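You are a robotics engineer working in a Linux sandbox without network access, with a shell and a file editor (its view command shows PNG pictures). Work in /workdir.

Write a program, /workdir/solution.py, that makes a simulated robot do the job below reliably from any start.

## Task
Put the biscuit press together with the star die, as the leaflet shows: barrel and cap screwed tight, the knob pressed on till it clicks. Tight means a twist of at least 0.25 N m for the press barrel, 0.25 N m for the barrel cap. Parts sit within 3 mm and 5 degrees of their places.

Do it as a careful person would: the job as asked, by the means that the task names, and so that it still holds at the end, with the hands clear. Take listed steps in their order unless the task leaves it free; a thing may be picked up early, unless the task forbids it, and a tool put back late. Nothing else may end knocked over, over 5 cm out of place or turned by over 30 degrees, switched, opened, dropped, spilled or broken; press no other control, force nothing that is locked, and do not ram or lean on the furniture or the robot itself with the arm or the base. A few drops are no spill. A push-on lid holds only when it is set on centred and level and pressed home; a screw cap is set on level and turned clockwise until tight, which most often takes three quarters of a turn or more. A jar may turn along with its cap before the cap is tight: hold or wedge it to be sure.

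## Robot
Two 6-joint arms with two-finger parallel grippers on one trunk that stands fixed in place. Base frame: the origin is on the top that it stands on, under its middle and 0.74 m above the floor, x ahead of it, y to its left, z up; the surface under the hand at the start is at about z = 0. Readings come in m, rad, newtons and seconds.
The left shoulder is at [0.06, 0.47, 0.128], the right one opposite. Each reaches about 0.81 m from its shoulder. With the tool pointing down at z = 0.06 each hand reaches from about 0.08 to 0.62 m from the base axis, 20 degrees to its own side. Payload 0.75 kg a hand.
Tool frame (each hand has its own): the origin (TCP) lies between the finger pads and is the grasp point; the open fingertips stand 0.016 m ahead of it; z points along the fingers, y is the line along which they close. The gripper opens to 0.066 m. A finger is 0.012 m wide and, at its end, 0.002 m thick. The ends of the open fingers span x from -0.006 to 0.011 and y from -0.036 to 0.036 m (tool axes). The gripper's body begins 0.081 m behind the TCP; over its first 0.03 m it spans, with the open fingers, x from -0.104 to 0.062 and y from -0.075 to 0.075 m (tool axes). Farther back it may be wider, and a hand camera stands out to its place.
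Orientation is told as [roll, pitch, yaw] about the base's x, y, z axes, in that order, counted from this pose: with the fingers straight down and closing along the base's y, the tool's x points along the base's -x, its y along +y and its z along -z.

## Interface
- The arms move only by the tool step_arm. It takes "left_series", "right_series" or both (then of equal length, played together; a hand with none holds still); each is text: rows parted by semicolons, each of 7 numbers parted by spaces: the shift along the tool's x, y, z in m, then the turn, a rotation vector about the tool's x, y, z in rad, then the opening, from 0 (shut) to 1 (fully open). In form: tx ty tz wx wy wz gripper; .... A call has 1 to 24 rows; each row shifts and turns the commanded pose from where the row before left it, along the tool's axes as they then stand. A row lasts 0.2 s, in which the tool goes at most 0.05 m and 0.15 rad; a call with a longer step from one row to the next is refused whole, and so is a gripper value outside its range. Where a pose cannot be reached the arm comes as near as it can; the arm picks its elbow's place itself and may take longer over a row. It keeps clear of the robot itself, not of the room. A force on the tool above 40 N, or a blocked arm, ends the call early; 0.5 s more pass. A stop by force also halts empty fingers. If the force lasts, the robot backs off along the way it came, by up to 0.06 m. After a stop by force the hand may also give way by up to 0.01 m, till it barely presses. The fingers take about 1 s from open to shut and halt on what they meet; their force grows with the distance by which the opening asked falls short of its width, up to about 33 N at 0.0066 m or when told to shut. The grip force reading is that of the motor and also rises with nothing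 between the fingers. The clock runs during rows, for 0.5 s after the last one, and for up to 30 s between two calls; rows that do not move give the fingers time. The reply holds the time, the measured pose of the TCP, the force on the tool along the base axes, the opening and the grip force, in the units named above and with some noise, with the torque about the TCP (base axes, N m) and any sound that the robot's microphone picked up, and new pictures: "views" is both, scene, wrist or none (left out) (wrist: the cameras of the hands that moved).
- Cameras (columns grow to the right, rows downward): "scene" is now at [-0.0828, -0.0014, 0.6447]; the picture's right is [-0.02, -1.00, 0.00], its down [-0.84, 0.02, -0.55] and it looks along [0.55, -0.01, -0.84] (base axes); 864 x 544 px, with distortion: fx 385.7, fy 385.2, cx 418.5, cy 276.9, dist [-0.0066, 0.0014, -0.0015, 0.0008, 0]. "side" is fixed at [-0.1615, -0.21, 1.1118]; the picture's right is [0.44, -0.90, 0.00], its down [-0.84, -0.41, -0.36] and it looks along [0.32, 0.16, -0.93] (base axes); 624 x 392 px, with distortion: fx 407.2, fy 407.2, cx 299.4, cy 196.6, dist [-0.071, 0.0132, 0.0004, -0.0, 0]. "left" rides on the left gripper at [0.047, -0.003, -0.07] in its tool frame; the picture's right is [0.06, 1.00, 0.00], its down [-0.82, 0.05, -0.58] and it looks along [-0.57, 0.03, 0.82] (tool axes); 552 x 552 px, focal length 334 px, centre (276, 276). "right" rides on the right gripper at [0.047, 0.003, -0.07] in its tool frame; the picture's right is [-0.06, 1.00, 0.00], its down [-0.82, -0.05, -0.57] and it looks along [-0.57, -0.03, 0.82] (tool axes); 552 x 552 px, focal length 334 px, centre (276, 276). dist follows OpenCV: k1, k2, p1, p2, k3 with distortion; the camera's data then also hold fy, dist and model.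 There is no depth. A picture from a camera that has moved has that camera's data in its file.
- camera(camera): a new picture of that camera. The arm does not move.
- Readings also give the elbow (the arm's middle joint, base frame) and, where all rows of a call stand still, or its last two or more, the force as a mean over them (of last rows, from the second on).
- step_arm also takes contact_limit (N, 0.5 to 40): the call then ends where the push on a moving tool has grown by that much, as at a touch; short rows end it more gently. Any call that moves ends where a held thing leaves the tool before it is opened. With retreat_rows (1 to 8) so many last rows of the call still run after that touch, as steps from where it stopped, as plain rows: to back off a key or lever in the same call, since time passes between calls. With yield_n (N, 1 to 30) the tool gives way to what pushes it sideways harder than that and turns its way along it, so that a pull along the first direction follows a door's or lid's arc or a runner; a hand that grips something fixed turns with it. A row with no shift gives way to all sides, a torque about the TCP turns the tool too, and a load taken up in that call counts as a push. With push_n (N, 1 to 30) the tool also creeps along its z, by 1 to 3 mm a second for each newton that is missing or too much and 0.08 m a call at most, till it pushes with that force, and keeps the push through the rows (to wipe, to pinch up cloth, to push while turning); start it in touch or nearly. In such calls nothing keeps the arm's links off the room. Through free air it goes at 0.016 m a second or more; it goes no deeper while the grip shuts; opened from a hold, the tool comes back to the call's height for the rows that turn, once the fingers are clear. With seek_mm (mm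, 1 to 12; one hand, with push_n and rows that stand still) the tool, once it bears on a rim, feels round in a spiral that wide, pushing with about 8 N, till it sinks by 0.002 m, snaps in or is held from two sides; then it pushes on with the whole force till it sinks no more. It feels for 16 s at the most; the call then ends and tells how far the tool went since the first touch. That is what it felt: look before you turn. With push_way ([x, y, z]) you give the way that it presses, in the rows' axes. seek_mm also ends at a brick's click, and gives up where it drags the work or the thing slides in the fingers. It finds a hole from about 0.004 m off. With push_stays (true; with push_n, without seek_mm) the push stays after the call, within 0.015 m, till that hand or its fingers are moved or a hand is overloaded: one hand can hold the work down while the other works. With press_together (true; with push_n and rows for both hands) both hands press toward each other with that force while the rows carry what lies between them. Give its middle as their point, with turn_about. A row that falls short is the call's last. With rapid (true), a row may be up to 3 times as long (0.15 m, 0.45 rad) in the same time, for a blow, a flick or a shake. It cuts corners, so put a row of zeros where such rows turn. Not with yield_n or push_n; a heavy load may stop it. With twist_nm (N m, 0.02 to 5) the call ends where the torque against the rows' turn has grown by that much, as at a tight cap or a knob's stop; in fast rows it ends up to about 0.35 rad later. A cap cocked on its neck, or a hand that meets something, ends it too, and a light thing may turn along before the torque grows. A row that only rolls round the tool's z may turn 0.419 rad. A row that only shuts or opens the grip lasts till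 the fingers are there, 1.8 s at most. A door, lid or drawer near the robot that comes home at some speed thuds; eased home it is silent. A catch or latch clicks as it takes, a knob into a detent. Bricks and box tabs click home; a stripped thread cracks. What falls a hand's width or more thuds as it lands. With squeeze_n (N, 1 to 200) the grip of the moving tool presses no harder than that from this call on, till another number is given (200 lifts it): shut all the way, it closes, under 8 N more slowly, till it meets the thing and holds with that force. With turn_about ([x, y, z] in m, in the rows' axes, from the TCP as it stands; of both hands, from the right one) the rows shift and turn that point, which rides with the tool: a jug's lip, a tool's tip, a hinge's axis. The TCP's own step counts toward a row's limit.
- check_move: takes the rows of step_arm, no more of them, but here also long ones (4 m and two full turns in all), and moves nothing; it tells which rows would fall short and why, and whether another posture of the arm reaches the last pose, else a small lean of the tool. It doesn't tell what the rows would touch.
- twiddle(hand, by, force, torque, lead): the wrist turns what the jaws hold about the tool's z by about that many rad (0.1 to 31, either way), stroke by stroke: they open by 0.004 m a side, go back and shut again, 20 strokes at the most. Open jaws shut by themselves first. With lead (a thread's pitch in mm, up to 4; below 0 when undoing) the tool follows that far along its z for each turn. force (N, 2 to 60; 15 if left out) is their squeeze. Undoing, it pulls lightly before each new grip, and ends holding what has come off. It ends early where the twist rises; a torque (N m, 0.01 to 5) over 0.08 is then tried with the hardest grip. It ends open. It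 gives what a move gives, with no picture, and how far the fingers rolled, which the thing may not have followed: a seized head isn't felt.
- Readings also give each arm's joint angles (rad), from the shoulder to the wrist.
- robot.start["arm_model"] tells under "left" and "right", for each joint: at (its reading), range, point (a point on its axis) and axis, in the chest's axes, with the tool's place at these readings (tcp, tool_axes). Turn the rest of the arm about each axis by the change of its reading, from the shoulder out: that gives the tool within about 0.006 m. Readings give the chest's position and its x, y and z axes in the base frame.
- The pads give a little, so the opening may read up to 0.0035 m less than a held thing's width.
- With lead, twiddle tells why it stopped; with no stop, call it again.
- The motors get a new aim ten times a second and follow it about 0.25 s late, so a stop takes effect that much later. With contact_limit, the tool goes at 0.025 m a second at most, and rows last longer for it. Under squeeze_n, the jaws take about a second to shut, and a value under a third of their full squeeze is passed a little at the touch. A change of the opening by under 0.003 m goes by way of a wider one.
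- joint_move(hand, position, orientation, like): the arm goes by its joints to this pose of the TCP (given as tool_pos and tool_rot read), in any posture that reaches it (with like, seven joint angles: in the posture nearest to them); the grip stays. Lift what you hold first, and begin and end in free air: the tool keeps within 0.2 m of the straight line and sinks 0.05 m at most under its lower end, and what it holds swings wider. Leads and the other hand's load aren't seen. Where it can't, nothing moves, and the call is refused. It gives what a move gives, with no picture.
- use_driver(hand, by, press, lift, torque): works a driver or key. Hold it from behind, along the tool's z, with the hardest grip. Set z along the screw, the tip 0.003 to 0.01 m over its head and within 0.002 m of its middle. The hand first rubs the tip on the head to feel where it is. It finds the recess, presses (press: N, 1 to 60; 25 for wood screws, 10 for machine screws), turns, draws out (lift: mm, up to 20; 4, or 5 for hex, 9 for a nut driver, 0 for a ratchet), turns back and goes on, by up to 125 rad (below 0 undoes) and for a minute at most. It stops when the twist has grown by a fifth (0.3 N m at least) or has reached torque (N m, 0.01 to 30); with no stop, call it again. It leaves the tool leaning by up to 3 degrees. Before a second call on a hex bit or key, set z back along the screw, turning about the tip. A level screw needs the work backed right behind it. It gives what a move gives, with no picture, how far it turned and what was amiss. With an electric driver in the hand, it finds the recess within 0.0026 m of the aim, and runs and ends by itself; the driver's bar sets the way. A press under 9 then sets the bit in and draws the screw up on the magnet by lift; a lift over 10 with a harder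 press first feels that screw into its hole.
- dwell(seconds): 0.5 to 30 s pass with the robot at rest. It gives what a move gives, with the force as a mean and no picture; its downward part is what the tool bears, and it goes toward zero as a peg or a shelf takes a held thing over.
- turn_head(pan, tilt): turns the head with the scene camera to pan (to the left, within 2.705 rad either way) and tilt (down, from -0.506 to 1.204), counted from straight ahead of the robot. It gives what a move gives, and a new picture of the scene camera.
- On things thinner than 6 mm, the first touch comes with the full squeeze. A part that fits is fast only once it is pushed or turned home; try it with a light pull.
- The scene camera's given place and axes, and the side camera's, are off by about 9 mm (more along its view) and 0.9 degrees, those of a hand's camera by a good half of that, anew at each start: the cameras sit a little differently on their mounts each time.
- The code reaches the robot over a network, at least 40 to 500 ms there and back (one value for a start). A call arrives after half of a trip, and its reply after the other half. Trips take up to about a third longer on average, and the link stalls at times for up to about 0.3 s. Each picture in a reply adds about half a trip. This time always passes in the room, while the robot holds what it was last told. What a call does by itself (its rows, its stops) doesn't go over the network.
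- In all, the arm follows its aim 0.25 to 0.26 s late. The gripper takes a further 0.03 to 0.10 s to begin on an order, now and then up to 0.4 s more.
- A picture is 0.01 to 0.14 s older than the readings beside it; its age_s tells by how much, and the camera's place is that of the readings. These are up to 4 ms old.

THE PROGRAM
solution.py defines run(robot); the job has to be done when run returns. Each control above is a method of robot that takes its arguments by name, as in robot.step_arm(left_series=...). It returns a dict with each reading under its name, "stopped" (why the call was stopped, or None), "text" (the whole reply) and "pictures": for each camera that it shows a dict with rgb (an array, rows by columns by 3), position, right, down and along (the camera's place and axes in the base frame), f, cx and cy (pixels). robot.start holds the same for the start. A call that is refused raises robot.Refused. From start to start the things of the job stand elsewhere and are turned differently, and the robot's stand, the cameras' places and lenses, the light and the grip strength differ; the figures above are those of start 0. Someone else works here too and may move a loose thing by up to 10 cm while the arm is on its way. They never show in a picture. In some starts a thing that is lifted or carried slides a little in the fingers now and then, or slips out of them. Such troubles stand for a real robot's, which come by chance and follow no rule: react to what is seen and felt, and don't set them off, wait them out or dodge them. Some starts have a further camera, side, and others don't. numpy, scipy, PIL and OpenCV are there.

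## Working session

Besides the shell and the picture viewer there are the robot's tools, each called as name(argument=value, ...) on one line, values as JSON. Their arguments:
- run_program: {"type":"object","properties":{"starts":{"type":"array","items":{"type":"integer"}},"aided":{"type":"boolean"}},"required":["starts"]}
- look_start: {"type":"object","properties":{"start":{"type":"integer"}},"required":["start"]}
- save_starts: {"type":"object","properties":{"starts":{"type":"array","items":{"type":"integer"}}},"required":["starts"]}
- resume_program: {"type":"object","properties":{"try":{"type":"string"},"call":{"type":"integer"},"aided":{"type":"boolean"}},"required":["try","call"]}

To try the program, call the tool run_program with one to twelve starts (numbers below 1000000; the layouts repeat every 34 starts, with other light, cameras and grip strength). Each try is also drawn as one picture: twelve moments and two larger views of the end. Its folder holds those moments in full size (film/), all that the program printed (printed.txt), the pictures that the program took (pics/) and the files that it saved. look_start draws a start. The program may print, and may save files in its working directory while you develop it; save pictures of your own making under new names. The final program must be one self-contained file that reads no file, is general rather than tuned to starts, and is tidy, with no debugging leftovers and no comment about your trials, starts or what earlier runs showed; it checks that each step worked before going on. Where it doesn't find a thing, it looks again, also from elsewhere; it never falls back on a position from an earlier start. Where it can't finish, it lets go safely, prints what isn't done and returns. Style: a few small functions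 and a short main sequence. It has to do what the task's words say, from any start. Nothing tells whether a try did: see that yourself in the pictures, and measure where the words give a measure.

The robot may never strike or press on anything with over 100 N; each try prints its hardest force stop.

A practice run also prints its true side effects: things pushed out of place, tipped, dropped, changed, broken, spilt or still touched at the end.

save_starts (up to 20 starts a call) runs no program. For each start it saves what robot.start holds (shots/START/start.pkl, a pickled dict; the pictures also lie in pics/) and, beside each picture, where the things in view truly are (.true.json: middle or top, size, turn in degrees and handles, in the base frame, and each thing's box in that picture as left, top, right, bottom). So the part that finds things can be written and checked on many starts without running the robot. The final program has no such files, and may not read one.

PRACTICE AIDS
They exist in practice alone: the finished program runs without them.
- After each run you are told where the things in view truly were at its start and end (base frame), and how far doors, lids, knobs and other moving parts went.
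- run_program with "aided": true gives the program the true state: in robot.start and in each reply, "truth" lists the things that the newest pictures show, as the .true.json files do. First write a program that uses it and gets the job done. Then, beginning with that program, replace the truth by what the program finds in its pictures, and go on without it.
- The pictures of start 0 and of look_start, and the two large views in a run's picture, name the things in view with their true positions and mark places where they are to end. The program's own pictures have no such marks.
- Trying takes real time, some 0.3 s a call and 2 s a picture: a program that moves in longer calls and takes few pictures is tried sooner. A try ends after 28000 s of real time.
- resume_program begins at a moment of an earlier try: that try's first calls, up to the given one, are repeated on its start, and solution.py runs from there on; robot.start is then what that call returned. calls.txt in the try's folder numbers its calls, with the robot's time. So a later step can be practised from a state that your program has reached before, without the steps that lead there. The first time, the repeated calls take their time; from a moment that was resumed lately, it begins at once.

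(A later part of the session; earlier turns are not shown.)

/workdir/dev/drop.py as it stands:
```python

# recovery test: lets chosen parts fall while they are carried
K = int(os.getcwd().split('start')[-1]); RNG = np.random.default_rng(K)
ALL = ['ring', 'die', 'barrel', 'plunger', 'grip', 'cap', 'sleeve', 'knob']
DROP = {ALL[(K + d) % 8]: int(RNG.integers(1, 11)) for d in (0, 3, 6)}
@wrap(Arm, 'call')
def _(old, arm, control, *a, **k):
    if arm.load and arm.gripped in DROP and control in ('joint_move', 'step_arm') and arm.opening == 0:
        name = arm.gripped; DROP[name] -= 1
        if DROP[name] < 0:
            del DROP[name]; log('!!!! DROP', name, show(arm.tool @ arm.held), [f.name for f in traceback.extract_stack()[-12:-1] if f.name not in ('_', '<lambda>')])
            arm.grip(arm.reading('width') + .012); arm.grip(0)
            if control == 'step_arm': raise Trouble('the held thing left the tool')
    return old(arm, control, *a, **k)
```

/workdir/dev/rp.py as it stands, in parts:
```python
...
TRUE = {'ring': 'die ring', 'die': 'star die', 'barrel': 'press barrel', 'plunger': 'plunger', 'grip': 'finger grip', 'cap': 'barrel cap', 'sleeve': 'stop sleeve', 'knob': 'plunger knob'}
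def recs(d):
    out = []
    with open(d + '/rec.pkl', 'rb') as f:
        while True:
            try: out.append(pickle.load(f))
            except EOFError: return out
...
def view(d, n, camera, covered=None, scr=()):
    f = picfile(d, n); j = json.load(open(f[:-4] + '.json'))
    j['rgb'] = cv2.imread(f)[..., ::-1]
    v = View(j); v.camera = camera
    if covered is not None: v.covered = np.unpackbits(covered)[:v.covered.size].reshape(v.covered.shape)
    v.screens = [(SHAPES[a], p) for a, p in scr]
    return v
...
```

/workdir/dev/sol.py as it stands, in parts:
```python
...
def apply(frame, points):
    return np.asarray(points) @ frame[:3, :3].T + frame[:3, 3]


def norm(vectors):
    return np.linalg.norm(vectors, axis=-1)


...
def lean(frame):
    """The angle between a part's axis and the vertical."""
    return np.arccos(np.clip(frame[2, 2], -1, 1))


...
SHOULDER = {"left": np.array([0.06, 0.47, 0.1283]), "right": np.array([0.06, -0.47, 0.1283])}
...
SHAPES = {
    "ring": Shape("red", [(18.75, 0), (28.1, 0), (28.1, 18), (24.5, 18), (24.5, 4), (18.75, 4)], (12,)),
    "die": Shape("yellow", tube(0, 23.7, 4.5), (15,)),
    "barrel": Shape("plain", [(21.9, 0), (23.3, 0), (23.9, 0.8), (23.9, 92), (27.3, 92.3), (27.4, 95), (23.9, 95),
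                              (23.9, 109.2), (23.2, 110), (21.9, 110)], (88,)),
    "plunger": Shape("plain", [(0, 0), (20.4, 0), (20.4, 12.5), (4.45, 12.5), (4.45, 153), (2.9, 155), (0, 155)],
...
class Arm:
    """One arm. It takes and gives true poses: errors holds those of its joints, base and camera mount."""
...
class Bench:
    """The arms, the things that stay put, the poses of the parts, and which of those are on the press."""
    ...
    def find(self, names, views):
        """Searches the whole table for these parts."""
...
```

run_program(starts=[104,105,106,107,108,109,110,111,112], aided=true)

```text
start 104: the program ran to its end; ended at 302 s after 261 calls; force stops 0; side effects: none; picture: runs/049_start104/film.png
truly, at the start (base frame, m): die ring middle [0.169, -0.039, 0.009], turned -7.0 degrees; star die middle [0.178, -0.235, 0.019], turned 90.0 degrees; plunger middle [0.158, 0.049, 0.078], turned 37.0 degrees; finger grip middle [0.288, -0.21, 0.019], turned -90.0 degrees; stop sleeve middle [0.285, -0.028, 0.012], turned -82.0 degrees; press barrel middle [0.218, 0.332, 0.055], turned -121.0 degrees; barrel cap middle [0.141, 0.24, 0.014], turned 37.0 degrees; plunger knob middle [0.124, 0.147, 0.015], turned -49.0 degrees; press leaflet middle [0.467, -0.011, 0.133], turned -93.0 degrees; flower die middle [0.178, -0.16, 0.019], turned 90.0 degrees; die board middle [0.238, -0.235, 0.008], turned -90.0 degrees; barrel board middle [0.238, 0.17, 0.004], turned -90.0 degrees; ribbon die middle [0.178, -0.31, 0.019], turned 90.0 degrees
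truly, at the end (base frame, m): die ring middle [0.421, -0.378, 0.009], turned -41.0 degrees; star die middle [0.178, -0.235, 0.019], turned 90.0 degrees; plunger middle [0.332, 0.302, 0.078], turned 48.0 degrees; finger grip middle [0.288, -0.21, 0.019], turned -90.0 degrees; stop sleeve middle [0.285, -0.028, 0.012], turned -82.0 degrees; press barrel middle [0.218, 0.332, 0.055], turned -121.0 degrees; barrel cap middle [0.141, 0.24, 0.014], turned 37.0 degrees; plunger knob middle [0.124, 0.147, 0.015], turned -49.0 degrees; ribbon die middle [0.178, -0.31, 0.019], turned 90.0 degrees; die board middle [0.238, -0.235, 0.008], turned -90.0 degrees; yellow t-shirt middle [0.2, -0.743, 0.011]; barrel board middle [0.238, 0.17, 0.004], turned -90.0 degrees; flower die middle [0.178, -0.16, 0.019], turned 90.0 degrees
Mishap: the held thing left the tool.
Mishap: the plunger met something on its way down.
Mishap: the plunger met something on its way down.
Mishap: the plunger met something on its way down.
Mishap: the held thing left the tool.
Stopped: the held thing left the tool. Not done: stand the ring, lay the star die in, set the barrel in, screw the barrel tight, put the plunger in, put the finger grip on, set the cap on, screw the cap tight, put the sleeve on, press the knob on.

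start 105: the program ran to its end; ended at 1791 s after 1428 calls; force stops 0; side effects: none; picture: runs/049_start105/film.png
truly, at the start (base frame, m): die ring middle [0.154, 0.015, 0.009], turned -53.0 degrees; star die middle [0.128, -0.235, 0.019], turned 90.0 degrees; plunger middle [0.122, 0.11, 0.086], turned 143.0 degrees; finger grip middle [0.238, -0.21, 0.019], turned -90.0 degrees; stop sleeve middle [0.273, -0.095, 0.012], turned -178.0 degrees; press barrel middle [-0.001, 0.125, 0.055], turned -96.0 degrees; barrel cap middle [0.267, -0.029, 0.008], turned -16.0 degrees; plunger knob middle [0.065, -0.066, 0.015], turned 162.0 degrees; press leaflet middle [0.431, 0.054, 0.133], turned -87.0 degrees; barrel board middle [0.188, 0.17, 0.004], turned -90.0 degrees; die board middle [0.188, -0.235, 0.008], turned -90.0 degrees; flower die middle [0.128, -0.16, 0.019], turned 90.0 degrees; ribbon die middle [0.128, -0.31, 0.019], turned 90.0 degrees
truly, at the end (base frame, m): die ring middle [0.159, 0.003, 0.009], turned -106.0 degrees; star die middle [0.159, 0.003, 0.006], turned -38.0 degrees; plunger middle [0.16, 0.003, 0.086], turned 155.0 degrees; finger grip middle [0.16, 0.003, 0.107], turned -90.0 degrees; stop sleeve middle [0.16, 0.003, 0.138], turned -104.0 degrees; press barrel middle [0.159, 0.003, 0.064], turned 159.0 degrees; barrel cap middle [0.159, 0.003, 0.118], turned -36.0 degrees; plunger knob middle [0.16, 0.003, 0.167], turned -28.0 degrees; ribbon die middle [0.129, -0.313, 0.019], turned 90.0 degrees; die board middle [0.188, -0.237, 0.008], turned -90.0 degrees; yellow t-shirt middle [0.15, -0.743, 0.011]; barrel board middle [0.188, 0.17, 0.004], turned -90.0 degrees; flower die middle [0.128,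 -0.163, 0.019], turned 90.0 degrees
Mishap: the die is not seen in the hand.
Mishap: the grip is not seen in the hand.
Mishap: the held thing left the tool.
The press is put together.

start 106: the program ran to its end; ended at 1498 s after 1202 calls; force stops 0; side effects: none; picture: runs/049_start106/film.png
truly, at the start (base frame, m): die ring middle [0.233, -0.056, 0.009], turned 98.0 degrees; star die middle [0.228, -0.235, 0.019], turned 90.0 degrees; plunger middle [0.213, 0.02, 0.078], turned -19.0 degrees; finger grip middle [0.338, -0.21, 0.019], turned -90.0 degrees; stop sleeve middle [0.083, -0.186, 0.012], turned 55.0 degrees; press barrel middle [0.316, 0.093, 0.063], turned -59.0 degrees; barrel cap middle [0.182, 0.192, 0.015], turned -81.0 degrees; plunger knob middle [0.28, 0.308, 0.015], turned -44.0 degrees; barrel board middle [0.288, 0.17, 0.004], turned -90.0 degrees; die board middle [0.288, -0.235, 0.008], turned -90.0 degrees; flower die middle [0.228, -0.16, 0.019], turned 90.0 degrees; ribbon die middle [0.228, -0.31, 0.019], turned 90.0 degrees; press leaflet middle [0.526, -0.024, 0.133], turned -87.0 degrees
truly, at the end (base frame, m): die ring middle [0.125, -0.027, 0.009], turned -104.0 degrees; star die middle [0.125, -0.026, 0.006], turned -157.0 degrees; plunger middle [0.125, -0.027, 0.086], turned -38.0 degrees; finger grip middle [0.125, -0.028, 0.107], turned -93.0 degrees; stop sleeve middle [0.125, -0.028, 0.138], turned 158.0 degrees; press barrel middle [0.125, -0.027, 0.064], turned -40.0 degrees; barrel cap middle [0.125, -0.027, 0.118], turned -7.0 degrees; plunger knob middle [0.125, -0.027, 0.167], turned 1.0 degrees; ribbon die middle [0.228, -0.31, 0.019], turned 90.0 degrees; die board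 middle [0.288, -0.235, 0.008], turned -90.0 degrees; yellow t-shirt middle [0.25, -0.743, 0.011]; flower die middle [0.228, -0.16, 0.019], turned 90.0 degrees; barrel board middle [0.288, 0.17, 0.004], turned -90.0 degrees
Mishap: the held thing left the tool.
Mishap: the ring is not where it was expected.
Mishap: the barrel is not seen in the hand.
Mishap: the held thing left the tool.
The press is put together.

start 107: the program ran to its end; ended at 1747 s after 1491 calls; force stops 0; side effects: none; picture: runs/049_start107/film.png
truly, at the start (base frame, m): die ring middle [0.21, -0.002, 0.009], turned 6.0 degrees; star die middle [0.178, -0.185, 0.019], turned 90.0 degrees; plunger middle [0.185, 0.261, 0.086], turned 145.0 degrees; finger grip middle [0.288, -0.16, 0.019], turned -90.0 degrees; stop sleeve middle [0.276, -0.054, 0.012], turned 66.0 degrees; press barrel middle [0.247, 0.108, 0.055], turned 82.0 degrees; barrel cap middle [0.1, 0.047, 0.008], turned 157.0 degrees; plunger knob middle [0.305, 0.004, 0.015], turned 55.0 degrees; flower die middle [0.178, -0.11, 0.019], turned 90.0 degrees; press leaflet middle [0.462, 0.022, 0.133], turned -90.0 degrees; die board middle [0.238, -0.185, 0.008], turned -90.0 degrees; barrel board middle [0.239, 0.225, 0.004], turned -95.0 degrees; ribbon die middle [0.178, -0.26, 0.019], turned 90.0 degrees
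truly, at the end (base frame, m): die ring middle [0.15, 0.007, 0.009], turned 27.0 degrees; star die middle [0.151, 0.007, 0.006], turned 16.0 degrees; plunger middle [0.149, 0.007, 0.086], turned 148.0 degrees; finger grip middle [0.151, 0.006, 0.107], turned -95.0 degrees; stop sleeve middle [0.15, 0.008, 0.138], turned 172.0 degrees; press barrel middle [0.15, 0.007, 0.064], turned 7.0 degrees; barrel cap middle [0.15, 0.007, 0.118], turned -165.0 degrees; plunger knob middle [0.435, 0.396, 0.015], turned 85.0 degrees; ribbon die middle [0.178, -0.26, 0.019], turned 90.0 degrees; yellow t-shirt middle [0.2, -0.693, 0.011]; barrel board middle [0.239, 0.225, 0.004], turned -95.0 degrees; die board middle [0.238, -0.185, 0.008], turned -90.0 degrees
Mishap: the held thing left the tool.
Mishap: the plunger is not seen in the hand.
Mishap: the held thing left the tool.
Mishap: there is no room to handle the sleeve.
Mishap: there is no room to handle the sleeve.
Mishap: there is no room to handle the sleeve.
Mishap: there is no room to handle the sleeve.
Stopped: there is no room to handle the sleeve. Not done: put the sleeve on, press the knob on.

start 108: the program ran to its end; ended at 1716 s after 1439 calls; force stops 0; side effects: none; picture: runs/049_start108/film.png
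truly, at the start (base frame, m): die ring middle [0.414, 0.033, 0.009], turned -109.0 degrees; star die middle [0.278, -0.235, 0.019], turned 90.0 degrees; plunger middle [0.423, -0.057, 0.078], turned 180.0 degrees; finger grip middle [0.388, -0.21, 0.019], turned -90.0 degrees; stop sleeve middle [0.344, -0.071, 0.012], turned 104.0 degrees; press barrel middle [0.223, 0.084, 0.055], turned 74.0 degrees; barrel cap middle [0.219, 0.313, 0.008], turned 80.0 degrees; plunger knob middle [0.224, -0.081, 0.015], turned -42.0 degrees; flower die middle [0.278, -0.16, 0.019], turned 90.0 degrees; die board middle [0.338, -0.235, 0.008], turned -90.0 degrees; barrel board middle [0.345, 0.199, 0.004], turned -101.0 degrees; ribbon die middle [0.278, -0.31, 0.019], turned 90.0 degrees; press leaflet middle [0.579, -0.06, 0.133], turned -92.0 degrees
truly, at the end (base frame, m): die ring middle [0.151, 0.011, 0.009], turned -144.0 degrees; star die middle [0.151, 0.012, 0.006], turned -155.0 degrees; plunger middle [0.15, 0.011, 0.086], turned -130.0 degrees; finger grip middle [0.151, 0.01, 0.107], turned 90.0 degrees; stop sleeve middle [0.151, 0.012, 0.138], turned -21.0 degrees; press barrel middle [0.151, 0.011, 0.064], turned 161.0 degrees; barrel cap middle [0.151, 0.011, 0.118], turned 3.0 degrees; plunger knob middle [0.132, -0.366, 0.017], turned 16.0 degrees; ribbon die middle [0.278, -0.31, 0.019], turned 90.0 degrees; die board middle [0.338, -0.235, 0.008], turned -90.0 degrees; yellow t-shirt middle [0.3, -0.743, 0.011]; barrel board middle [0.345, 0.199, 0.004], turned -101.0 degrees; flower die middle [0.269, -0.158, 0.019], turned 100.0 degrees; red t-shirt middle [0.09, -0.743, 0.011]
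Mishap: the held thing left the tool.
Mishap: the grip is not seen in the hand.
Mishap: the sleeve is not where it was expected.
Mishap: the held thing left the tool.
Mishap: there is no room to handle the knob.
Mishap: there is no room to handle the knob.
Mishap: there is no room to handle the knob.
Mishap: there is no room to handle the knob.
Stopped: there is no room to handle the knob. Not done: press the knob on.

start 109: the program ran to its end; ended at 934 s after 730 calls; force stops 0; side effects: none; picture: runs/049_start109/film.png
truly, at the start (base frame, m): die ring middle [0.184, 0.005, 0.009], turned 2.0 degrees; star die middle [0.078, -0.185, 0.019], turned 90.0 degrees; plunger middle [0.26, 0.365, 0.078], turned -141.0 degrees; finger grip middle [0.188, -0.16, 0.019], turned -90.0 degrees; stop sleeve middle [0.022, -0.167, 0.012], turned 24.0 degrees; press barrel middle [-0.039, 0.268, 0.055], turned 112.0 degrees; barrel cap middle [0.194, 0.268, 0.016], turned -70.0 degrees; plunger knob middle [0.009, 0.117, 0.015], turned -159.0 degrees; barrel board middle [0.138, 0.22, 0.004], turned -90.0 degrees; yellow t-shirt middle [0.1, -0.693, 0.011]; ribbon die middle [0.078, -0.26, 0.019], turned 90.0 degrees; die board middle [0.138, -0.185, 0.008], turned -90.0 degrees
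truly, at the end (base frame, m): die ring middle [0.179, -0.002, 0.009], turned 117.0 degrees; star die middle [0.179, -0.002, 0.006], turned 100.0 degrees; plunger middle [0.243, 0.125, 0.013], turned 177.0 degrees; finger grip middle [0.188, -0.16, 0.019], turned -90.0 degrees; stop sleeve middle [0.022, -0.167, 0.012], turned 24.0 degrees; press barrel middle [0.179, -0.002, 0.064], turned -64.0 degrees; barrel cap middle [0.392, 0.39, 0.008], turned 133.0 degrees; plunger knob middle [0.009, 0.117, 0.015], turned -159.0 degrees; ribbon die middle [0.078, -0.26, 0.019], turned 90.0 degrees; yellow t-shirt middle [0.1, -0.693, 0.011]; barrel board middle [0.132, 0.219, 0.004], turned -90.0 degrees; die board middle [0.138, -0.185, 0.008], turned -90.0 degrees
Mishap: the plunger is not seen in the hand.
Mishap: stopped in row 17 (left hand): the held thing left the tool; the commanded pose is now the measured one.
Mishap: there is no room to handle the plunger.
Mishap: the held thing left the tool.
Mishap: there is no room to handle the plunger.
Stopped: there is no room to handle the plunger. Not done: put the plunger in, put the finger grip on, set the cap on, screw the cap tight, put the sleeve on, press the knob on.

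start 110: the program ran to its end; ended at 1280 s after 816 calls; force stops 0; side effects: none; picture: runs/049_start110/film.png
truly, at the start (base frame, m): die ring middle [0.325, -0.126, 0.009], turned -103.0 degrees; star die middle [0.228, -0.335, 0.019], turned 90.0 degrees; plunger middle [0.36, -0.051, 0.078], turned -87.0 degrees; finger grip middle [0.338, -0.31, 0.019], turned -90.0 degrees; stop sleeve middle [0.318, -0.189, 0.012], turned -102.0 degrees; press barrel middle [0.464, 0.179, 0.055], turned 58.0 degrees; barrel cap middle [0.168, 0.213, 0.008], turned 49.0 degrees; plunger knob middle [0.153, -0.125, 0.015], turned 156.0 degrees; barrel board middle [0.288, 0.07, 0.004], turned -90.0 degrees; flower die middle [0.228, -0.26, 0.019], turned 90.0 degrees; press leaflet middle [0.512, -0.145, 0.133], turned -92.0 degrees; die board middle [0.288, -0.335, 0.008], turned -90.0 degrees; ribbon die middle [0.228, -0.41, 0.019], turned 90.0 degrees
truly, at the end (base frame, m): die ring middle [0.146, -0.003, 0.009], turned 89.0 degrees; star die middle [0.145, -0.003, 0.006], turned 115.0 degrees; plunger middle [0.147, -0.003, 0.087], turned -27.0 degrees; finger grip middle [0.148, -0.014, 0.115], turned -102.0 degrees; stop sleeve middle [0.318, -0.189, 0.012], turned -102.0 degrees; press barrel middle [0.146, -0.003, 0.064], turned 109.0 degrees; barrel cap middle [0.168, 0.213, 0.008], turned 49.0 degrees; plunger knob middle [0.153, -0.125, 0.015], turned 156.0 degrees; ribbon die middle [0.228, -0.41, 0.019], turned 90.0 degrees; die board middle [0.288, -0.335, 0.008], turned -90.0 degrees; flower die middle [0.228, -0.26, 0.019], turned 90.0 degrees; press leaflet middle [0.512, -0.145, 0.133], turned -92.0 degrees
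Mishap: the held thing left the tool.
Mishap: the held thing left the tool.
Mishap: the grip is not where it was expected.
Mishap: the grip is not where it was expected.
Mishap: the grip is not where it was expected.
Mishap: the grip is not where it was expected.
Stopped: the grip is not where it was expected. Not done: put the finger grip on, set the cap on, screw the cap tight, put the sleeve on, press the knob on.

start 111: the program ran to its end; ended at 1309 s after 1010 calls; force stops 0; side effects: none; picture: runs/049_start111/film.png
truly, at the start (base frame, m): die ring middle [0.354, -0.02, 0.009], turned 74.0 degrees; star die middle [0.278, -0.185, 0.019], turned 90.0 degrees; plunger middle [0.094, 0.251, 0.078], turned 42.0 degrees; finger grip middle [0.388, -0.16, 0.019], turned -90.0 degrees; stop sleeve middle [0.486, -0.348, 0.012], turned 165.0 degrees; press barrel middle [0.385, 0.081, 0.055], turned -171.0 degrees; barrel cap middle [0.335, 0.191, 0.016], turned -16.0 degrees; plunger knob middle [0.231, 0.364, 0.015], turned -154.0 degrees; flower die middle [0.278, -0.11, 0.019], turned 90.0 degrees; die board middle [0.338, -0.185, 0.008], turned -90.0 degrees; barrel board middle [0.338, 0.22, 0.004], turned -90.0 degrees; ribbon die middle [0.278, -0.26, 0.019], turned 90.0 degrees; press leaflet middle [0.567, 0.073, 0.133], turned -88.0 degrees
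truly, at the end (base frame, m): die ring middle [0.168, 0.005, 0.009], turned 33.0 degrees; star die middle [0.168, 0.005, 0.006], turned 106.0 degrees; plunger middle [0.169, 0.005, 0.087], turned -89.0 degrees; finger grip middle [0.168, 0.001, 0.12], turned 68.0 degrees; stop sleeve middle [0.486, -0.348, 0.012], turned 165.0 degrees; press barrel middle [0.168, 0.005, 0.064], turned 90.0 degrees; barrel cap middle [0.168, 0.003, 0.132], turned 78.0 degrees; plunger knob middle [0.231, 0.364, 0.015], turned -154.0 degrees; ribbon die middle [0.278, -0.26, 0.019], turned 90.0 degrees; yellow t-shirt middle [0.3, -0.693, 0.011]; barrel board middle [0.338, 0.22, 0.004], turned -90.0 degrees; die board middle [0.338, -0.185, 0.008], turned -90.0 degrees; red t-shirt middle [0.09, -0.693, 0.011]
Mishap: the barrel is not seen in the hand.
Mishap: the held thing left the tool.
Mishap: the cap is not where it was expected.
Mishap: the press has fallen over.
Mishap: the press has fallen over.
Mishap: the press has fallen over.
Mishap: the press has fallen over.
Stopped: the press has fallen over. Not done: screw the cap tight, put the sleeve on, press the knob on.

start 112: the program ran to its end; ended at 1077 s after 866 calls; force stops 0; side effects: none; picture: runs/049_start112/film.png
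truly, at the start (base frame, m): die ring middle [0.193, -0.058, 0.009], turned -22.0 degrees; star die middle [0.278, -0.235, 0.019], turned 90.0 degrees; plunger middle [0.507, 0.288, 0.078], turned 46.0 degrees; finger grip middle [0.388, -0.21, 0.019], turned -90.0 degrees; stop sleeve middle [0.407, 0.006, 0.012], turned -134.0 degrees; press barrel middle [0.179, 0.08, 0.055], turned 118.0 degrees; barrel cap middle [0.289, 0.31, 0.008], turned -145.0 degrees; plunger knob middle [0.304, 0.086, 0.023], turned 160.0 degrees; flower die middle [0.278, -0.16, 0.019], turned 90.0 degrees; die board middle [0.338, -0.235, 0.008], turned -90.0 degrees; press leaflet middle [0.593, 0.022, 0.133], turned -90.0 degrees; barrel board middle [0.331, 0.142, 0.004], turned -97.0 degrees; ribbon die middle [0.278, -0.31, 0.019], turned 90.0 degrees
truly, at the end (base frame, m): die ring middle [0.167, -0.002, 0.009], turned -104.0 degrees; star die middle [0.167, -0.003, 0.006], turned -140.0 degrees; plunger middle [0.607, 0.26, 0.013], turned 78.0 degrees; finger grip middle [0.388, -0.21, 0.019], turned -90.0 degrees; stop sleeve middle [0.446, 0.39, 0.012], turned -163.0 degrees; press barrel middle [0.167, -0.002, 0.064], turned 77.0 degrees; barrel cap middle [0.289, 0.31, 0.008], turned -145.0 degrees; plunger knob middle [0.304, 0.086, 0.023], turned 160.0 degrees; ribbon die middle [0.278, -0.31, 0.019], turned 90.0 degrees; die board middle [0.338, -0.235, 0.008], turned -90.0 degrees; yellow t-shirt middle [0.3, -0.743, 0.011]; flower die middle [0.278, -0.16, 0.019], turned 90.0 degrees; barrel board middle [0.331, 0.142, 0.004], turned -97.0 degrees; red t-shirt middle [0.09, -0.743, 0.011]
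Mishap: the ring is not seen in the hand.
Mishap: the plunger is not seen in the hand.
Mishap: there is no room to handle the plunger.
Mishap: the held thing left the tool.
Mishap: there is no room to handle the plunger.
Mishap: there is no room to handle the plunger.
Stopped: there is no room to handle the plunger. Not done: put the plunger in, put the finger grip on, set the cap on, screw the cap tight, put the sleeve on, press the knob on.
```

```bash
cd /workdir; grep -H '!!!! DROP' runs/049_start*/log.txt | sed -E 's/runs.049_start//; s/log.txt//' | cut -c1-200; echo; sed -n '/DROP plunger/,$p' runs/049_start104/log.txt | cut -c1-170 | head -50
```

```text
104/: 146  175 !!!! DROP plunger [409.9 360.   13.1] tilt [0.  0.4] ['set_down', 'lower', 'creep', 'line', 'follow', 'play']
104/: 238  274 !!!! DROP ring [160.4  -0.2  10.8] tilt [0.1 0.1] ['set_down', 'lower', 'creep', 'line', 'follow', 'play']
105/: 207  247 !!!! DROP die [191.3 -49.   72.5] tilt [0.4 1.2] ['run', 'attempt', 'mount', 'put_on', 'enter', 'inspect', 'travel', 'swing']
105/: 667  842 !!!! DROP grip [160.2 -55.1 183.3] tilt [0.7 2.6] ['attempt', 'mount', 'put_on', 'enter', 'poise', 'come_over', 'travel', 'swing']
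105/:1232 1552 !!!! DROP knob [163.2   4.3 180.6] tilt [-0.2 -0.2] ['enter', 'lower', 'creep', 'line', 'follow', 'play']
106/: 138  165 !!!! DROP ring [130.3 -21.4  37.3] tilt [0.1 0.4] ['attempt', 'place_ring', 'move', 'set_down', 'poise', 'come_over', 'hover', 'follow', 'play']
106/: 319  368 !!!! DROP barrel [155.3 -27.2  36.7] tilt [ 0.6 -3.6] ['run', 'attempt', 'mount', 'put_on', 'enter', 'inspect', 'travel', 'swing']
106/: 784  957 !!!! DROP cap [129.  -22.1 182.5] tilt [-0.1  0.8] ['enter', 'lower', 'creep', 'line', 'follow', 'play']
107/: 273  297 !!!! DROP die [140.6  13.   30.4] tilt [0.3 0.6] ['enter', 'lower', 'creep', 'line', 'follow', 'play']
107/: 519  617 !!!! DROP plunger [219.9 179.4 104.2] tilt [ 0.7 -1.7] ['run', 'attempt', 'mount', 'put_on', 'enter', 'inspect', 'travel', 'swing']
107/:1079 1250 !!!! DROP sleeve [147.1   8.4 195.2] tilt [0.2 0.3] ['attempt', 'mount', 'put_on', 'enter', 'poise', 'come_over', 'hover', 'follow', 'play']
108/: 273  299 !!!! DROP barrel [140.4  -0.5  25.5] tilt [ 0.2 -0.2] ['enter', 'lower', 'creep', 'line', 'follow', 'play']
108/: 610  736 !!!! DROP grip [ 385.9 -209.1   44.9] tilt [ 2.2 -0.4] ['run', 'attempt', 'mount', 'put_on', 'enter', 'inspect', 'travel', 'swing']
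108/:1206 1444 !!!! DROP knob [149.8   7.  216.6] tilt [-0.4 -2.4] ['attempt', 'mount', 'put_on', 'enter', 'poise', 'come_over', 'hover', 'line', 'follow', 'play']
109/: 420  514 !!!! DROP plunger [240.   33.5 147.9] tilt [ 0.4 -1.1] ['run', 'attempt', 'mount', 'put_on', 'enter', 'inspect', 'travel', 'swing']
109/: 668  870 !!!! DROP cap [386.7 389.5  44.5] tilt [-1.2  0.1] ['get_ready', 'make_room', 'move', 'set_down', 'poise', 'come_over', 'hover', 'line', 'follow', 'play']
110/: 211  296 !!!! DROP die [138.1  -2.7  34.7] tilt [ 0.2 -0.1] ['enter', 'lower', 'creep', 'line', 'follow', 'play']
110/: 547  824 !!!! DROP grip [141.9  -4.2 190.3] tilt [0.1 0.8] ['attempt', 'mount', 'put_on', 'enter', 'poise', 'come_over', 'hover', 'line', 'follow', 'play']
111/: 263  307 !!!! DROP barrel [229.9   5.8  31.8] tilt [ 0.8 -2.8] ['run', 'attempt', 'mount', 'put_on', 'enter', 'inspect', 'travel', 'swing']
111/: 731  919 !!!! DROP cap [169.2   2.2 215.6] tilt [-0.6  1.9] ['attempt', 'mount', 'put_on', 'enter', 'poise', 'come_over', 'hover', 'line', 'follow', 'play']
112/: 132  154 !!!! DROP ring [168.1 -43.   43. ] tilt [0.4 0.3] ['attempt', 'place_ring', 'move', 'set_down', 'poise', 'come_over', 'travel', 'swing']
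112/: 550  662 !!!! DROP plunger [508.2 288.3  69.5] tilt [-2.   0.7] ['run', 'attempt', 'mount', 'put_on', 'enter', 'inspect', 'travel', 'swing']
112/: 700  876 !!!! DROP sleeve [450.6 381.   24.1] tilt [ 0.1 -0.4] ['set_down', 'lower', 'creep', 'line', 'follow', 'play']

 146  175 !!!! DROP plunger [409.9 360.   13.1] tilt [0.  0.4] ['set_down', 'lower', 'creep', 'line', 'follow', 'play']
 147  177     grip left w 20.0 gf 0.0 moved [-0.2 -0.1 -0.2] F [ 1.4 -0.5  0.6]
 148  178     grip left w 7.8 gf 33.6 moved [-0.1 -0.   0. ] F [ 0.9 -0.9 -0.1]
 148  178 !!!! TROUBLE the held thing left the tool ['creep', 'line', 'follow', 'play']
 154  184     measure plunger [339.6 312.6  21.6] tilt [ 0.1 -0.7] moved [-0.   1.2 -2.6] share 0.79 
 158  188     creep left left 11.3 miss [ -1.4   0.6 -11.3] calls 4 F [ 1.5 -0.2 17.5] q [-0.5 -0.1  1.9  0.   1.3  1. ]
 158  188 !!!! TROUBLE the plunger met something on its way down ['attempt', 'get_ready', 'free_hands', 'put_aside', 'set_down']
 158  188     route m 0.015 1 ends -1 29 come_over
 164  195     measure plunger [330.3 298.9  19.8] tilt [-0.4  0.4] moved [-0.   0.  -2.3] share 0.79 
 168  199     creep left left 8.9 miss [-1.   0.9 -8.9] calls 4 F [-0.3  0.8 11. ] q [-0.6 -0.1  1.9  0.   1.3  0.2]
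 168  199 !!!! TROUBLE the plunger met something on its way down ['attempt', 'get_ready', 'free_hands', 'put_aside', 'set_down']
 168  199     route m 0.015 1 ends -4 29 come_over
 174  206     measure plunger [329.8 300.8  23.4] tilt [-0.2 -0.3] moved [ 0.  -0.3 -1.8] share 0.80 
 179  210     creep left left 7.0 miss [-0.7  0.2 -7. ] calls 5 F [ 2.6 -0.1 10.2] q [-0.6 -0.1  1.9  0.   1.3  1.3]
 179  210 !!!! TROUBLE the plunger met something on its way down ['attempt', 'get_ready', 'free_hands', 'put_aside', 'set_down']
 179  210     route m 0.015 2 ends -6 29 come_over
 187  219     measure plunger [330.7 298.8  22.3] tilt [-0.1  0.1] moved [-0.2 -0.2 -2.7] share 0.87 
 193  224     creep left left 4.3 miss [-0.1 -0.3 -4.3] calls 6 F [ 1.6 -1.1  8.9] q [-0.6 -0.1  1.9  0.   1.3 -0.8]
 194  225     ease 8.9 -> -1.2 dz -0.1
 195  226     grip left w 21.9 gf 0.1 moved [-0.8  0.1  0.2] F [-4.4  3.3 -1.1]
 200  230   grasp ring right tilt 0 roll 0 q [1.3 0.4 1.7 0.1 1.  0.9]
 209  244     sight ring [166.7 -40.    0.5] tilt [ 0.1 -0.1] moved [ 0.1 -0.3 -0.3] share 0.90 
 225  259     creep right left -0.2 miss [-0.1  0.2  0.2] calls 11 F [-0.7  0.2  3.6] q [1.3 0.4 1.7 0.1 1.  0.9]
 226  261     grip right w 55.9 gf 33.1 moved [-0.3 -0.1 -1. ] F [-2.1 -3.3  4.5]
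 229  264     measure ring [166.8 -45.2  32.1] tilt [0.6 1.9] moved [-0.1 -0.5 -0.3] share 0.85 
 235  271     measure ring [158.5   0.5  24.4] tilt [0.1 0.2] moved [ 0.  -0.1  0.2] share 0.81 
 238  274 !!!! DROP ring [160.4  -0.2  10.8] tilt [0.1 0.1] ['set_down', 'lower', 'creep', 'line', 'follow', 'play']
 239  274     grip right w 66.1 gf 0.0 moved [ 0.7 -0.5 -1.6] F [-0.2 -0.1  2.8]
 240  276     grip right w 55.5 gf 33.0 moved [-0.  -0.1 -0.1] F [-0.9  0.   5.2]
 240  276 !!!! TROUBLE the held thing left the tool ['creep', 'line', 'follow', 'play']
 240  276     route m 0.015 3 ends -2 29 come_over
 249  288     measure ring [ 420.1 -380.8   15.1] tilt [-0.   0.1] moved [ 0.6 -0.1 -9. ] share 0.85 0.46 0.84 0.85
 256  296     creep right left 2.6 miss [ 0.6 -0.  -2.6] calls 7 F [-0.3 -0.6 11.9] q [0.2 0.2 2.  0.1 0.9 0.3]
 257  297     ease 11.9 -> 2.1 dz 0.1
 258  298     grip right w 65.8 gf 0.1 moved [-0.6 -0.1  0.2] F [-2.5 -1.1  0.2]
 261  302 END cpu 47
```

```bash
cd /workdir && for k in 107:sleeve 108:knob 109:plunger 112:plunger; do echo "=== $k"; sed -n "/DROP ${k#*:}/,\$p" runs/049_start${k%:*}/log.txt | grep -v 'measure\|route\|creep\|ease\|  grip ' | cut -c1-150 | head -24; done; ls runs/049_start110/film | tail -4
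```

```text
=== 107:sleeve
1079 1250 !!!! DROP sleeve [147.1   8.4 195.2] tilt [0.2 0.3] ['attempt', 'mount', 'put_on', 'enter', 'poise', 'come_over', 'hover', 'follow', 'play']
1081 1252 !!!! TROUBLE the held thing left the tool ['come_over', 'hover', 'follow', 'play']
1087 1259    not there: sleeve 1
1138 1310    not there: sleeve 11
1138 1310    search sleeve [ 164.9 -172.4   10.5] tilt [57.3  0.5]
1138 1310 !!!! FALSE FIND sleeve [0.15, 0.008, 0.138]
1145 1310 !!!! TROUBLE there is no room to handle the sleeve ['move', 'fetch', 'plan_grasp', '__init__']
1200 1400    not there: sleeve 11
1200 1400    search sleeve [ 165.2 -193.    11.2] tilt [57.2  0.6]
1200 1400 !!!! FALSE FIND sleeve [0.15, 0.008, 0.138]
1201 1400   grasp knob left tilt 15 roll 0 q [-1.   0.7  1.2 -0.2  1.2  1.6]
1210 1434     sight knob [301.2   7.1  -0.1] tilt [0.1 0.2] moved [-0.2 -0.2  0.3] share 0.86 
1257 1478     sight knob [429.8 398.8   0.4] tilt [-0.2  0.3] moved [-0.5 -0.6 -0.2] share 0.90 
1265 1482 !!!! TROUBLE there is no room to handle the sleeve ['move', 'fetch', 'plan_grasp', '__init__']
1318 1542    not there: sleeve 11
1318 1542    search sleeve [ 165.  -174.5   13.8] tilt [57.1  4.3]
1318 1542 !!!! FALSE FIND sleeve [0.15, 0.008, 0.138]
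1319 1542   grasp knob left tilt 15 roll 0 q [-0.1  0.3  1.9 -0.3  1.   1.9]
1326 1579     sight knob [430.  398.6   0.2] tilt [-0.4  0.3] moved [ 0.1 -0.1 -0.2] share 0.91 
1371 1618     sight knob [429.5 398.1   0. ] tilt [0.4 0.3] moved [-0.  -1.1 -0.9] share 0.91 
1379 1622 !!!! TROUBLE there is no room to handle the sleeve ['move', 'fetch', 'plan_grasp', '__init__']
1429 1676   grasp knob left tilt 15 roll 0 q [-0.1  0.3  1.9 -0.3  1.   2. ]
1437 1695     sight knob [429.3 398.5   0.3] tilt [0.3 0.3] moved [-0.2  0.4  0.2] share 0.96 
1483 1736     sight knob [427.6 395.4  -0.8] tilt [2.  9.9] moved [-1.3 -2.5 -1.8] share 0.84 0.72 0.76 0.84
=== 108:knob
1206 1444 !!!! DROP knob [149.8   7.  216.6] tilt [-0.4 -2.4] ['attempt', 'mount', 'put_on', 'enter', 'poise', 'come_over', 'hover', 'line', 'follow',
1207 1445   ** step_arm ['heard: thud']
1208 1446 !!!! TROUBLE the held thing left the tool ['hover', 'line', 'follow', 'play']
1214 1453    not there: flower die 1
1214 1453    not there: knob 1
1258 1499    not there: flower die 11
1258 1499    not there: knob 11
1258 1499    search flower die [ 272.2 -154.3   15.9] tilt [-0.8  0.3]
1258 1499    search knob [ 143.3 -380.3   17. ] tilt [-19.1  54. ]
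1264 1499 !!!! TROUBLE there is no room to handle the knob ['move', 'fetch', 'plan_grasp', '__init__']
1323 1581 !!!! TROUBLE there is no room to handle the knob ['move', 'fetch', 'plan_grasp', '__init__']
1380 1644 !!!! TROUBLE there is no room to handle the knob ['move', 'fetch', 'plan_grasp', '__init__']
1439 1705 !!!! TROUBLE there is no room to handle the knob ['move', 'fetch', 'plan_grasp', '__init__']
1439 1705 END cpu 251
=== 109:plunger
 420  514 !!!! DROP plunger [240.   33.5 147.9] tilt [ 0.4 -1.1] ['run', 'attempt', 'mount', 'put_on', 'enter', 'inspect', 'travel', 'swing']
 421  516   ** step_arm ['heard: thud']
 432  528    not there: plunger 1
 491  591    not there: plunger 11
 491  591    search plunger [221.5  75.5  19.7] tilt [-20.8  53.3]
 492  591   grasp plunger left tilt -85 roll 0 q [-1.2 -0.   2.3  0.   0.7  0. ]
 501  631     sight plunger [222.3  74.7  20. ] tilt [-23.6  52.2] moved [-3.  -2.3  0.3] share 0.85 0.62 0.64 0.85
 524  654   ** REFUSED joint_move it found no way there; nothing moved {'hand': 'left', 'position': [0.32100103568937893, 0.03605038093409649, 0.26791
 524  654 !!!! TROUBLE the left arm refused a move: it found no way there; nothing moved ['inspect', 'travel', 'swing', 'call']
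 530  665    not there: cap 1
 530  665    not there: plunger 1
 580  718    not there: cap 11
 580  718    not there: plunger 11
 580  718    search cap [189.1 268.    8.5] tilt [-0.8 -0.7]
 580  718    search plunger [245.5  50.1  20.8] tilt [-4.  56.8]
 580  718 !!!! TROUBLE there is no room to handle the plunger ['put_on', 'fetch', 'plan_grasp', '__init__']
 633  803    not there: plunger 11
 633  803    search plunger [245.2  50.   21.8] tilt [-4.2 56.8]
 634  803   grasp cap left tilt 0 roll 0 q [-1.  -0.1  2.4  0.   0.8  1.4]
 642  841     sight cap [189.  267.6   8.6] tilt [-1.  -0.2] moved [-0.1 -0.3  0.2] share 0.82 
 668  870 !!!! DROP cap [386.7 389.5  44.5] tilt [-1.2  0.1] ['get_ready', 'make_room', 'move', 'set_down', 'poise', 'come_over', 'hover', 'line', 'fo
 670  872 !!!! TROUBLE the held thing left the tool ['hover', 'line', 'follow', 'play']
 674  876    not there: cap 1
 730  934    not there: cap 11
=== 112:plunger
 550  662 !!!! DROP plunger [508.2 288.3  69.5] tilt [-2.   0.7] ['run', 'attempt', 'mount', 'put_on', 'enter', 'inspect', 'travel', 'swing']
 564  678    not there: plunger 1
 613  728    not there: plunger 11
 613  728    search plunger [480.5  63.   27.1] tilt [  5.3 -56.9]
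 613  728 !!!! FALSE FIND plunger [0.607, 0.26, 0.013]
 613  728 !!!! TROUBLE there is no room to handle the plunger ['put_on', 'fetch', 'plan_grasp', '__init__']
 662  808    not there: plunger 11
 662  808    search plunger [483.6 117.   23.1] tilt [  6.9 -56.6]
 662  808 !!!! FALSE FIND plunger [0.607, 0.26, 0.013]
 663  808   grasp sleeve left tilt -15 roll -1 q [-0.9  0.8  1.1 -0.2  1.1 -2.4]
 671  847     sight sleeve [410.3   5.7  -0.2] tilt [-0.4 -0.2] moved [ 0.1 -0.  -0.4] share 0.94 
 707  883    not there: sleeve 1
 759  938    not there: sleeve 11
 759  938    search sleeve [453. 377.   1.] tilt [-0.1 -0.6]
 759  938 !!!! TROUBLE there is no room to handle the plunger ['put_on', 'fetch', 'plan_grasp', '__init__']
 811  994    not there: plunger 11
 811  994    search plunger [483.7 221.9  29.7] tilt [  6.3 -56.5]
 811  994 !!!! FALSE FIND plunger [0.607, 0.26, 0.013]
 812  994   grasp sleeve left tilt 0 roll 0 q [-0.2  0.3  1.8  0.   1.   1.3]
 820 1032     sight sleeve [453.3 377.7   0.4] tilt [-0.  -0.1] moved [ 0.3  0.8 -0.6] share 0.89 
 864 1074     sight sleeve [449.5 390.    0.6] tilt [0.1 0.1] moved [-0.1  0.3  0.8] share 0.90 
 866 1077 !!!! TROUBLE there is no room to handle the plunger ['put_on', 'fetch', 'plan_grasp', '__init__']
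 866 1077 END cpu 306
08_763s.png
09_928s.png
10_1064s.png
11_1280s.png
```

```bash
cd /workdir && awk '$1>=491 && $1<=530' runs/049_start109/log.txt | cut -c1-420; ls runs/049_start109/o05[0-3]* ; grep -n '^52[0-6]' runs/049_start109/calls.txt | cut -c1-250; for d in runs/04[4678]_start*; do grep -h ' search ' $d/log.txt | head -0; done
```

```text
 491  591    not there: plunger 11
 491  591    search plunger [221.5  75.5  19.7] tilt [-20.8  53.3]
 492  591   grasp plunger left tilt -85 roll 0 q [-1.2 -0.   2.3  0.   0.7  0. ]
 501  631     sight plunger [222.3  74.7  20. ] tilt [-23.6  52.2] moved [-3.  -2.3  0.3] share 0.85 0.62 0.64 0.85
 518  650     creep left left -0.2 miss [ 0.4 -0.1  0.2] calls 12 F [ 0.3 -1.1  9.1] q [-1.2 -0.   2.3  0.   0.7 -0.1]
 519  651     ease 9.1 -> 1.1 dz -0.4
 520  652     grip left w 7.9 gf 32.7 moved [0.7 0.9 0.4] F [ 0.8 -0.8  0. ]
 523  654     measure plunger [220.8  78.6  60.2] tilt [-23.4  52.3] moved [0.4 0.  0.7] share 0.87 
 524  654   ** REFUSED joint_move it found no way there; nothing moved {'hand': 'left', 'position': [0.32100103568937893, 0.03605038093409649, 0.2679164883933301], 'orientation': [1.4376184970441273, 0.6491711886632414, -3.046525343637671], 'like': [0.8111003149928606, 0.009537544233699971, 0.0, 2.0416847301866774, -1.084662537716292, -0.6686698212502887, -1.3159186212706508]} [[-1.2, -0.1, 2.26, 0.02, 0.9, -0.04], [
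 524  654 !!!! TROUBLE the left arm refused a move: it found no way there; nothing moved ['inspect', 'travel', 'swing', 'call']
 525  660   ** step_arm ['stopped in row 17 (left hand): the held thing left the tool; the commanded pose is now the measured one']
 525  660 !!!! TROUBLE stopped in row 17 (left hand): the held thing left the tool; the commanded pose is now the measured one ['swing', 'follow', 'play', 'call']
 526  660     grip left w 13.9 gf 0.1 moved [-1.3  0.5 -0.3] F [ 1.5 -0.7  0.3]
 530  665    not there: cap 1
 530  665    not there: plunger 1
runs/049_start109/o0501_plunge_sigh.jpg
runs/049_start109/o0523_plunge_meas.jpg
520:520 651.6 s step_arm
521:521 653.0 s step_arm
522:522 654.1 s dwell
523:523 654.1 s camera
524:524 659.5 s step_arm
525:525 660.5 s step_arm
526:526 661.9 s step_arm
```

```bash
cd /workdir/dev && export OMP_NUM_THREADS=1 OPENBLAS_NUM_THREADS=1 && cat > t21.py <<'E'
from rp import *
import time
_bm=sol.best_match; last=[0]
def bm(r):
    x=_bm(r); last[0]=x[1]; return x
sol.best_match=bm
_s=sol.search
def s(shape,*a):
    t=time.time(); p=_s(shape,*a); n=next(k for k,v in SHAPES.items() if v is shape); tr=R['truth'].get(TRUE.get(n,n))
    err=None if p is None or not tr else norm(apply(p,shape.middle)-tr['centre'])*1e3
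    OUT.append('%s %.2f %s%s'%(n,last[0],'NONE' if p is None else 'L' if lean(p)>.5 else 'S','' if err is None else ' FALSE(%.0f)'%err if err>15 else '')); return p
sol.search=s
for d in sys.argv[2:]:
    for i,R in enumerate(r for r in recs(d) if r['kind']=='find'):
        if (i==0)!=(sys.argv[1]=='first') or not R['names']: continue
        b=Bench.__new__(Bench); vars(b).update(R['state']); b.arms=[Arm(None,h,{}) for h in SHOULDER]; OUT=[]
        try: b.find(R['names'],[view(d,*a) for a in zip(R['pics'],R['cameras'],R['covered'])])
        except Trouble as e: OUT.append(str(e))
        print(d[-12:],R['n'],' | '.join(OUT),flush=True)
E
(timeout 560 python3 t21.py later ../runs/049_start* ../runs/048_start77 ../runs/047_start56 > /tmp/later.txt 2>&1 &) ; timeout 560 python3 t21.py first ../runs/048_start* ../runs/047_start5* > /tmp/first.txt 2>&1; cat /tmp/later.txt /tmp/first.txt
```

```text
049_start105 274 die 0.82 S
049_start105 734 grip 0.84 S
049_start105 1293 knob 0.88 L
049_start106 212 ring 0.78 S
049_start106 380 barrel 0.82 L
049_start106 839 cap 0.50 S FALSE(115)
049_start107 584 plunger 0.85 S
049_start107 1138 sleeve 0.59 L FALSE(222)
049_start107 1200 sleeve 0.71 L FALSE(239)
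049_start107 1318 sleeve 0.67 L FALSE(222)
049_start108 672 grip 0.76 S
049_start108 1089 sleeve 0.93 S
049_start108 1258 flower die 0.77 S | knob 0.63 L
049_start109 491 plunger 0.60 L
049_start109 580 cap 0.87 S | plunger 0.57 L
048_start100 105 die 0.83 S | flower die 0.87 S | ribbon die 0.83 S | grip 0.90 S | cap 0.92 S | barrel 0.90 L | plunger 0.94 S | ring 0.94 S | knob 0.94 S | sleeve 0.94 S
/048_start68 102 die 0.89 S | flower die 0.89 S | ribbon die 0.86 S | grip 0.92 S | cap 0.92 S | barrel 0.94 S | plunger 0.90 S | ring 0.97 S | knob 0.94 S | sleeve 0.97 S
/048_start77 103 die 0.84 S | flower die 0.91 S | ribbon die 0.83 S | grip 0.90 S | cap 0.92 S | barrel 0.91 S | plunger 0.90 S | ring 0.95 S | knob 0.94 S | sleeve 0.94 S
/048_start80 104 die 0.91 S | flower die 0.87 S | ribbon die 0.87 S | grip 0.90 S | cap 0.87 S | barrel 0.91 S | plunger 0.95 S | ring 0.93 S | knob 0.96 S | sleeve 0.93 S
/048_start84 107 die 0.83 S | flower die 0.89 S | ribbon die 0.77 S | grip 0.88 S | cap 0.88 S | barrel 0.87 S | plunger 0.91 S | ring 0.92 S | knob 0.90 L | sleeve 0.91 S
/048_start87 103 die 0.86 S | flower die 0.87 S | ribbon die 0.80 S | grip 0.89 S | cap 0.94 S | barrel 0.93 S | plunger 0.75 L | ring 0.93 S | knob 0.95 S | sleeve 0.95 S
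/048_start91 107 die 0.86 S | flower die 0.91 S | ribbon die 0.83 S | grip 0.89 S | cap 0.89 S | barrel 0.87 S | plunger 0.65 L | ring 0.90 S | knob 0.96 S | sleeve 0.93 S
/048_start93 102 die 0.91 S | flower die 0.93 S | ribbon die 0.87 S | grip 0.91 S | cap 0.90 S | barrel 0.85 L | plunger 0.93 S | ring 0.96 S | knob 0.92 S | sleeve 0.91 S
/048_start96 106 die 0.83 S | flower die 0.85 S | ribbon die 0.85 S | grip 0.89 S | cap 0.91 S | barrel 0.67 L | plunger 0.93 S | ring 0.89 S | knob 0.92 S | sleeve 0.96 S
/047_start55 108 die 0.87 S | flower die 0.83 S | ribbon die 0.81 S | grip 0.90 S | cap 0.88 S | barrel 0.90 S | plunger 0.94 S | ring 0.92 S | knob 0.95 S | sleeve 0.88 S
/047_start56 104 die 0.88 S | flower die 0.89 S | ribbon die 0.85 S | grip 0.91 S | cap 0.83 S | barrel 0.79 S | plunger 0.81 S | ring 0.90 S | knob 0.88 S | sleeve 0.96 S
/047_start58 103 die 0.80 S | flower die 0.85 S | ribbon die 0.83 S | grip 0.89 S | cap 0.90 S | barrel 0.85 S | plunger 0.91 S | ring 0.94 S | knob 0.91 S | sleeve 0.90 S
```

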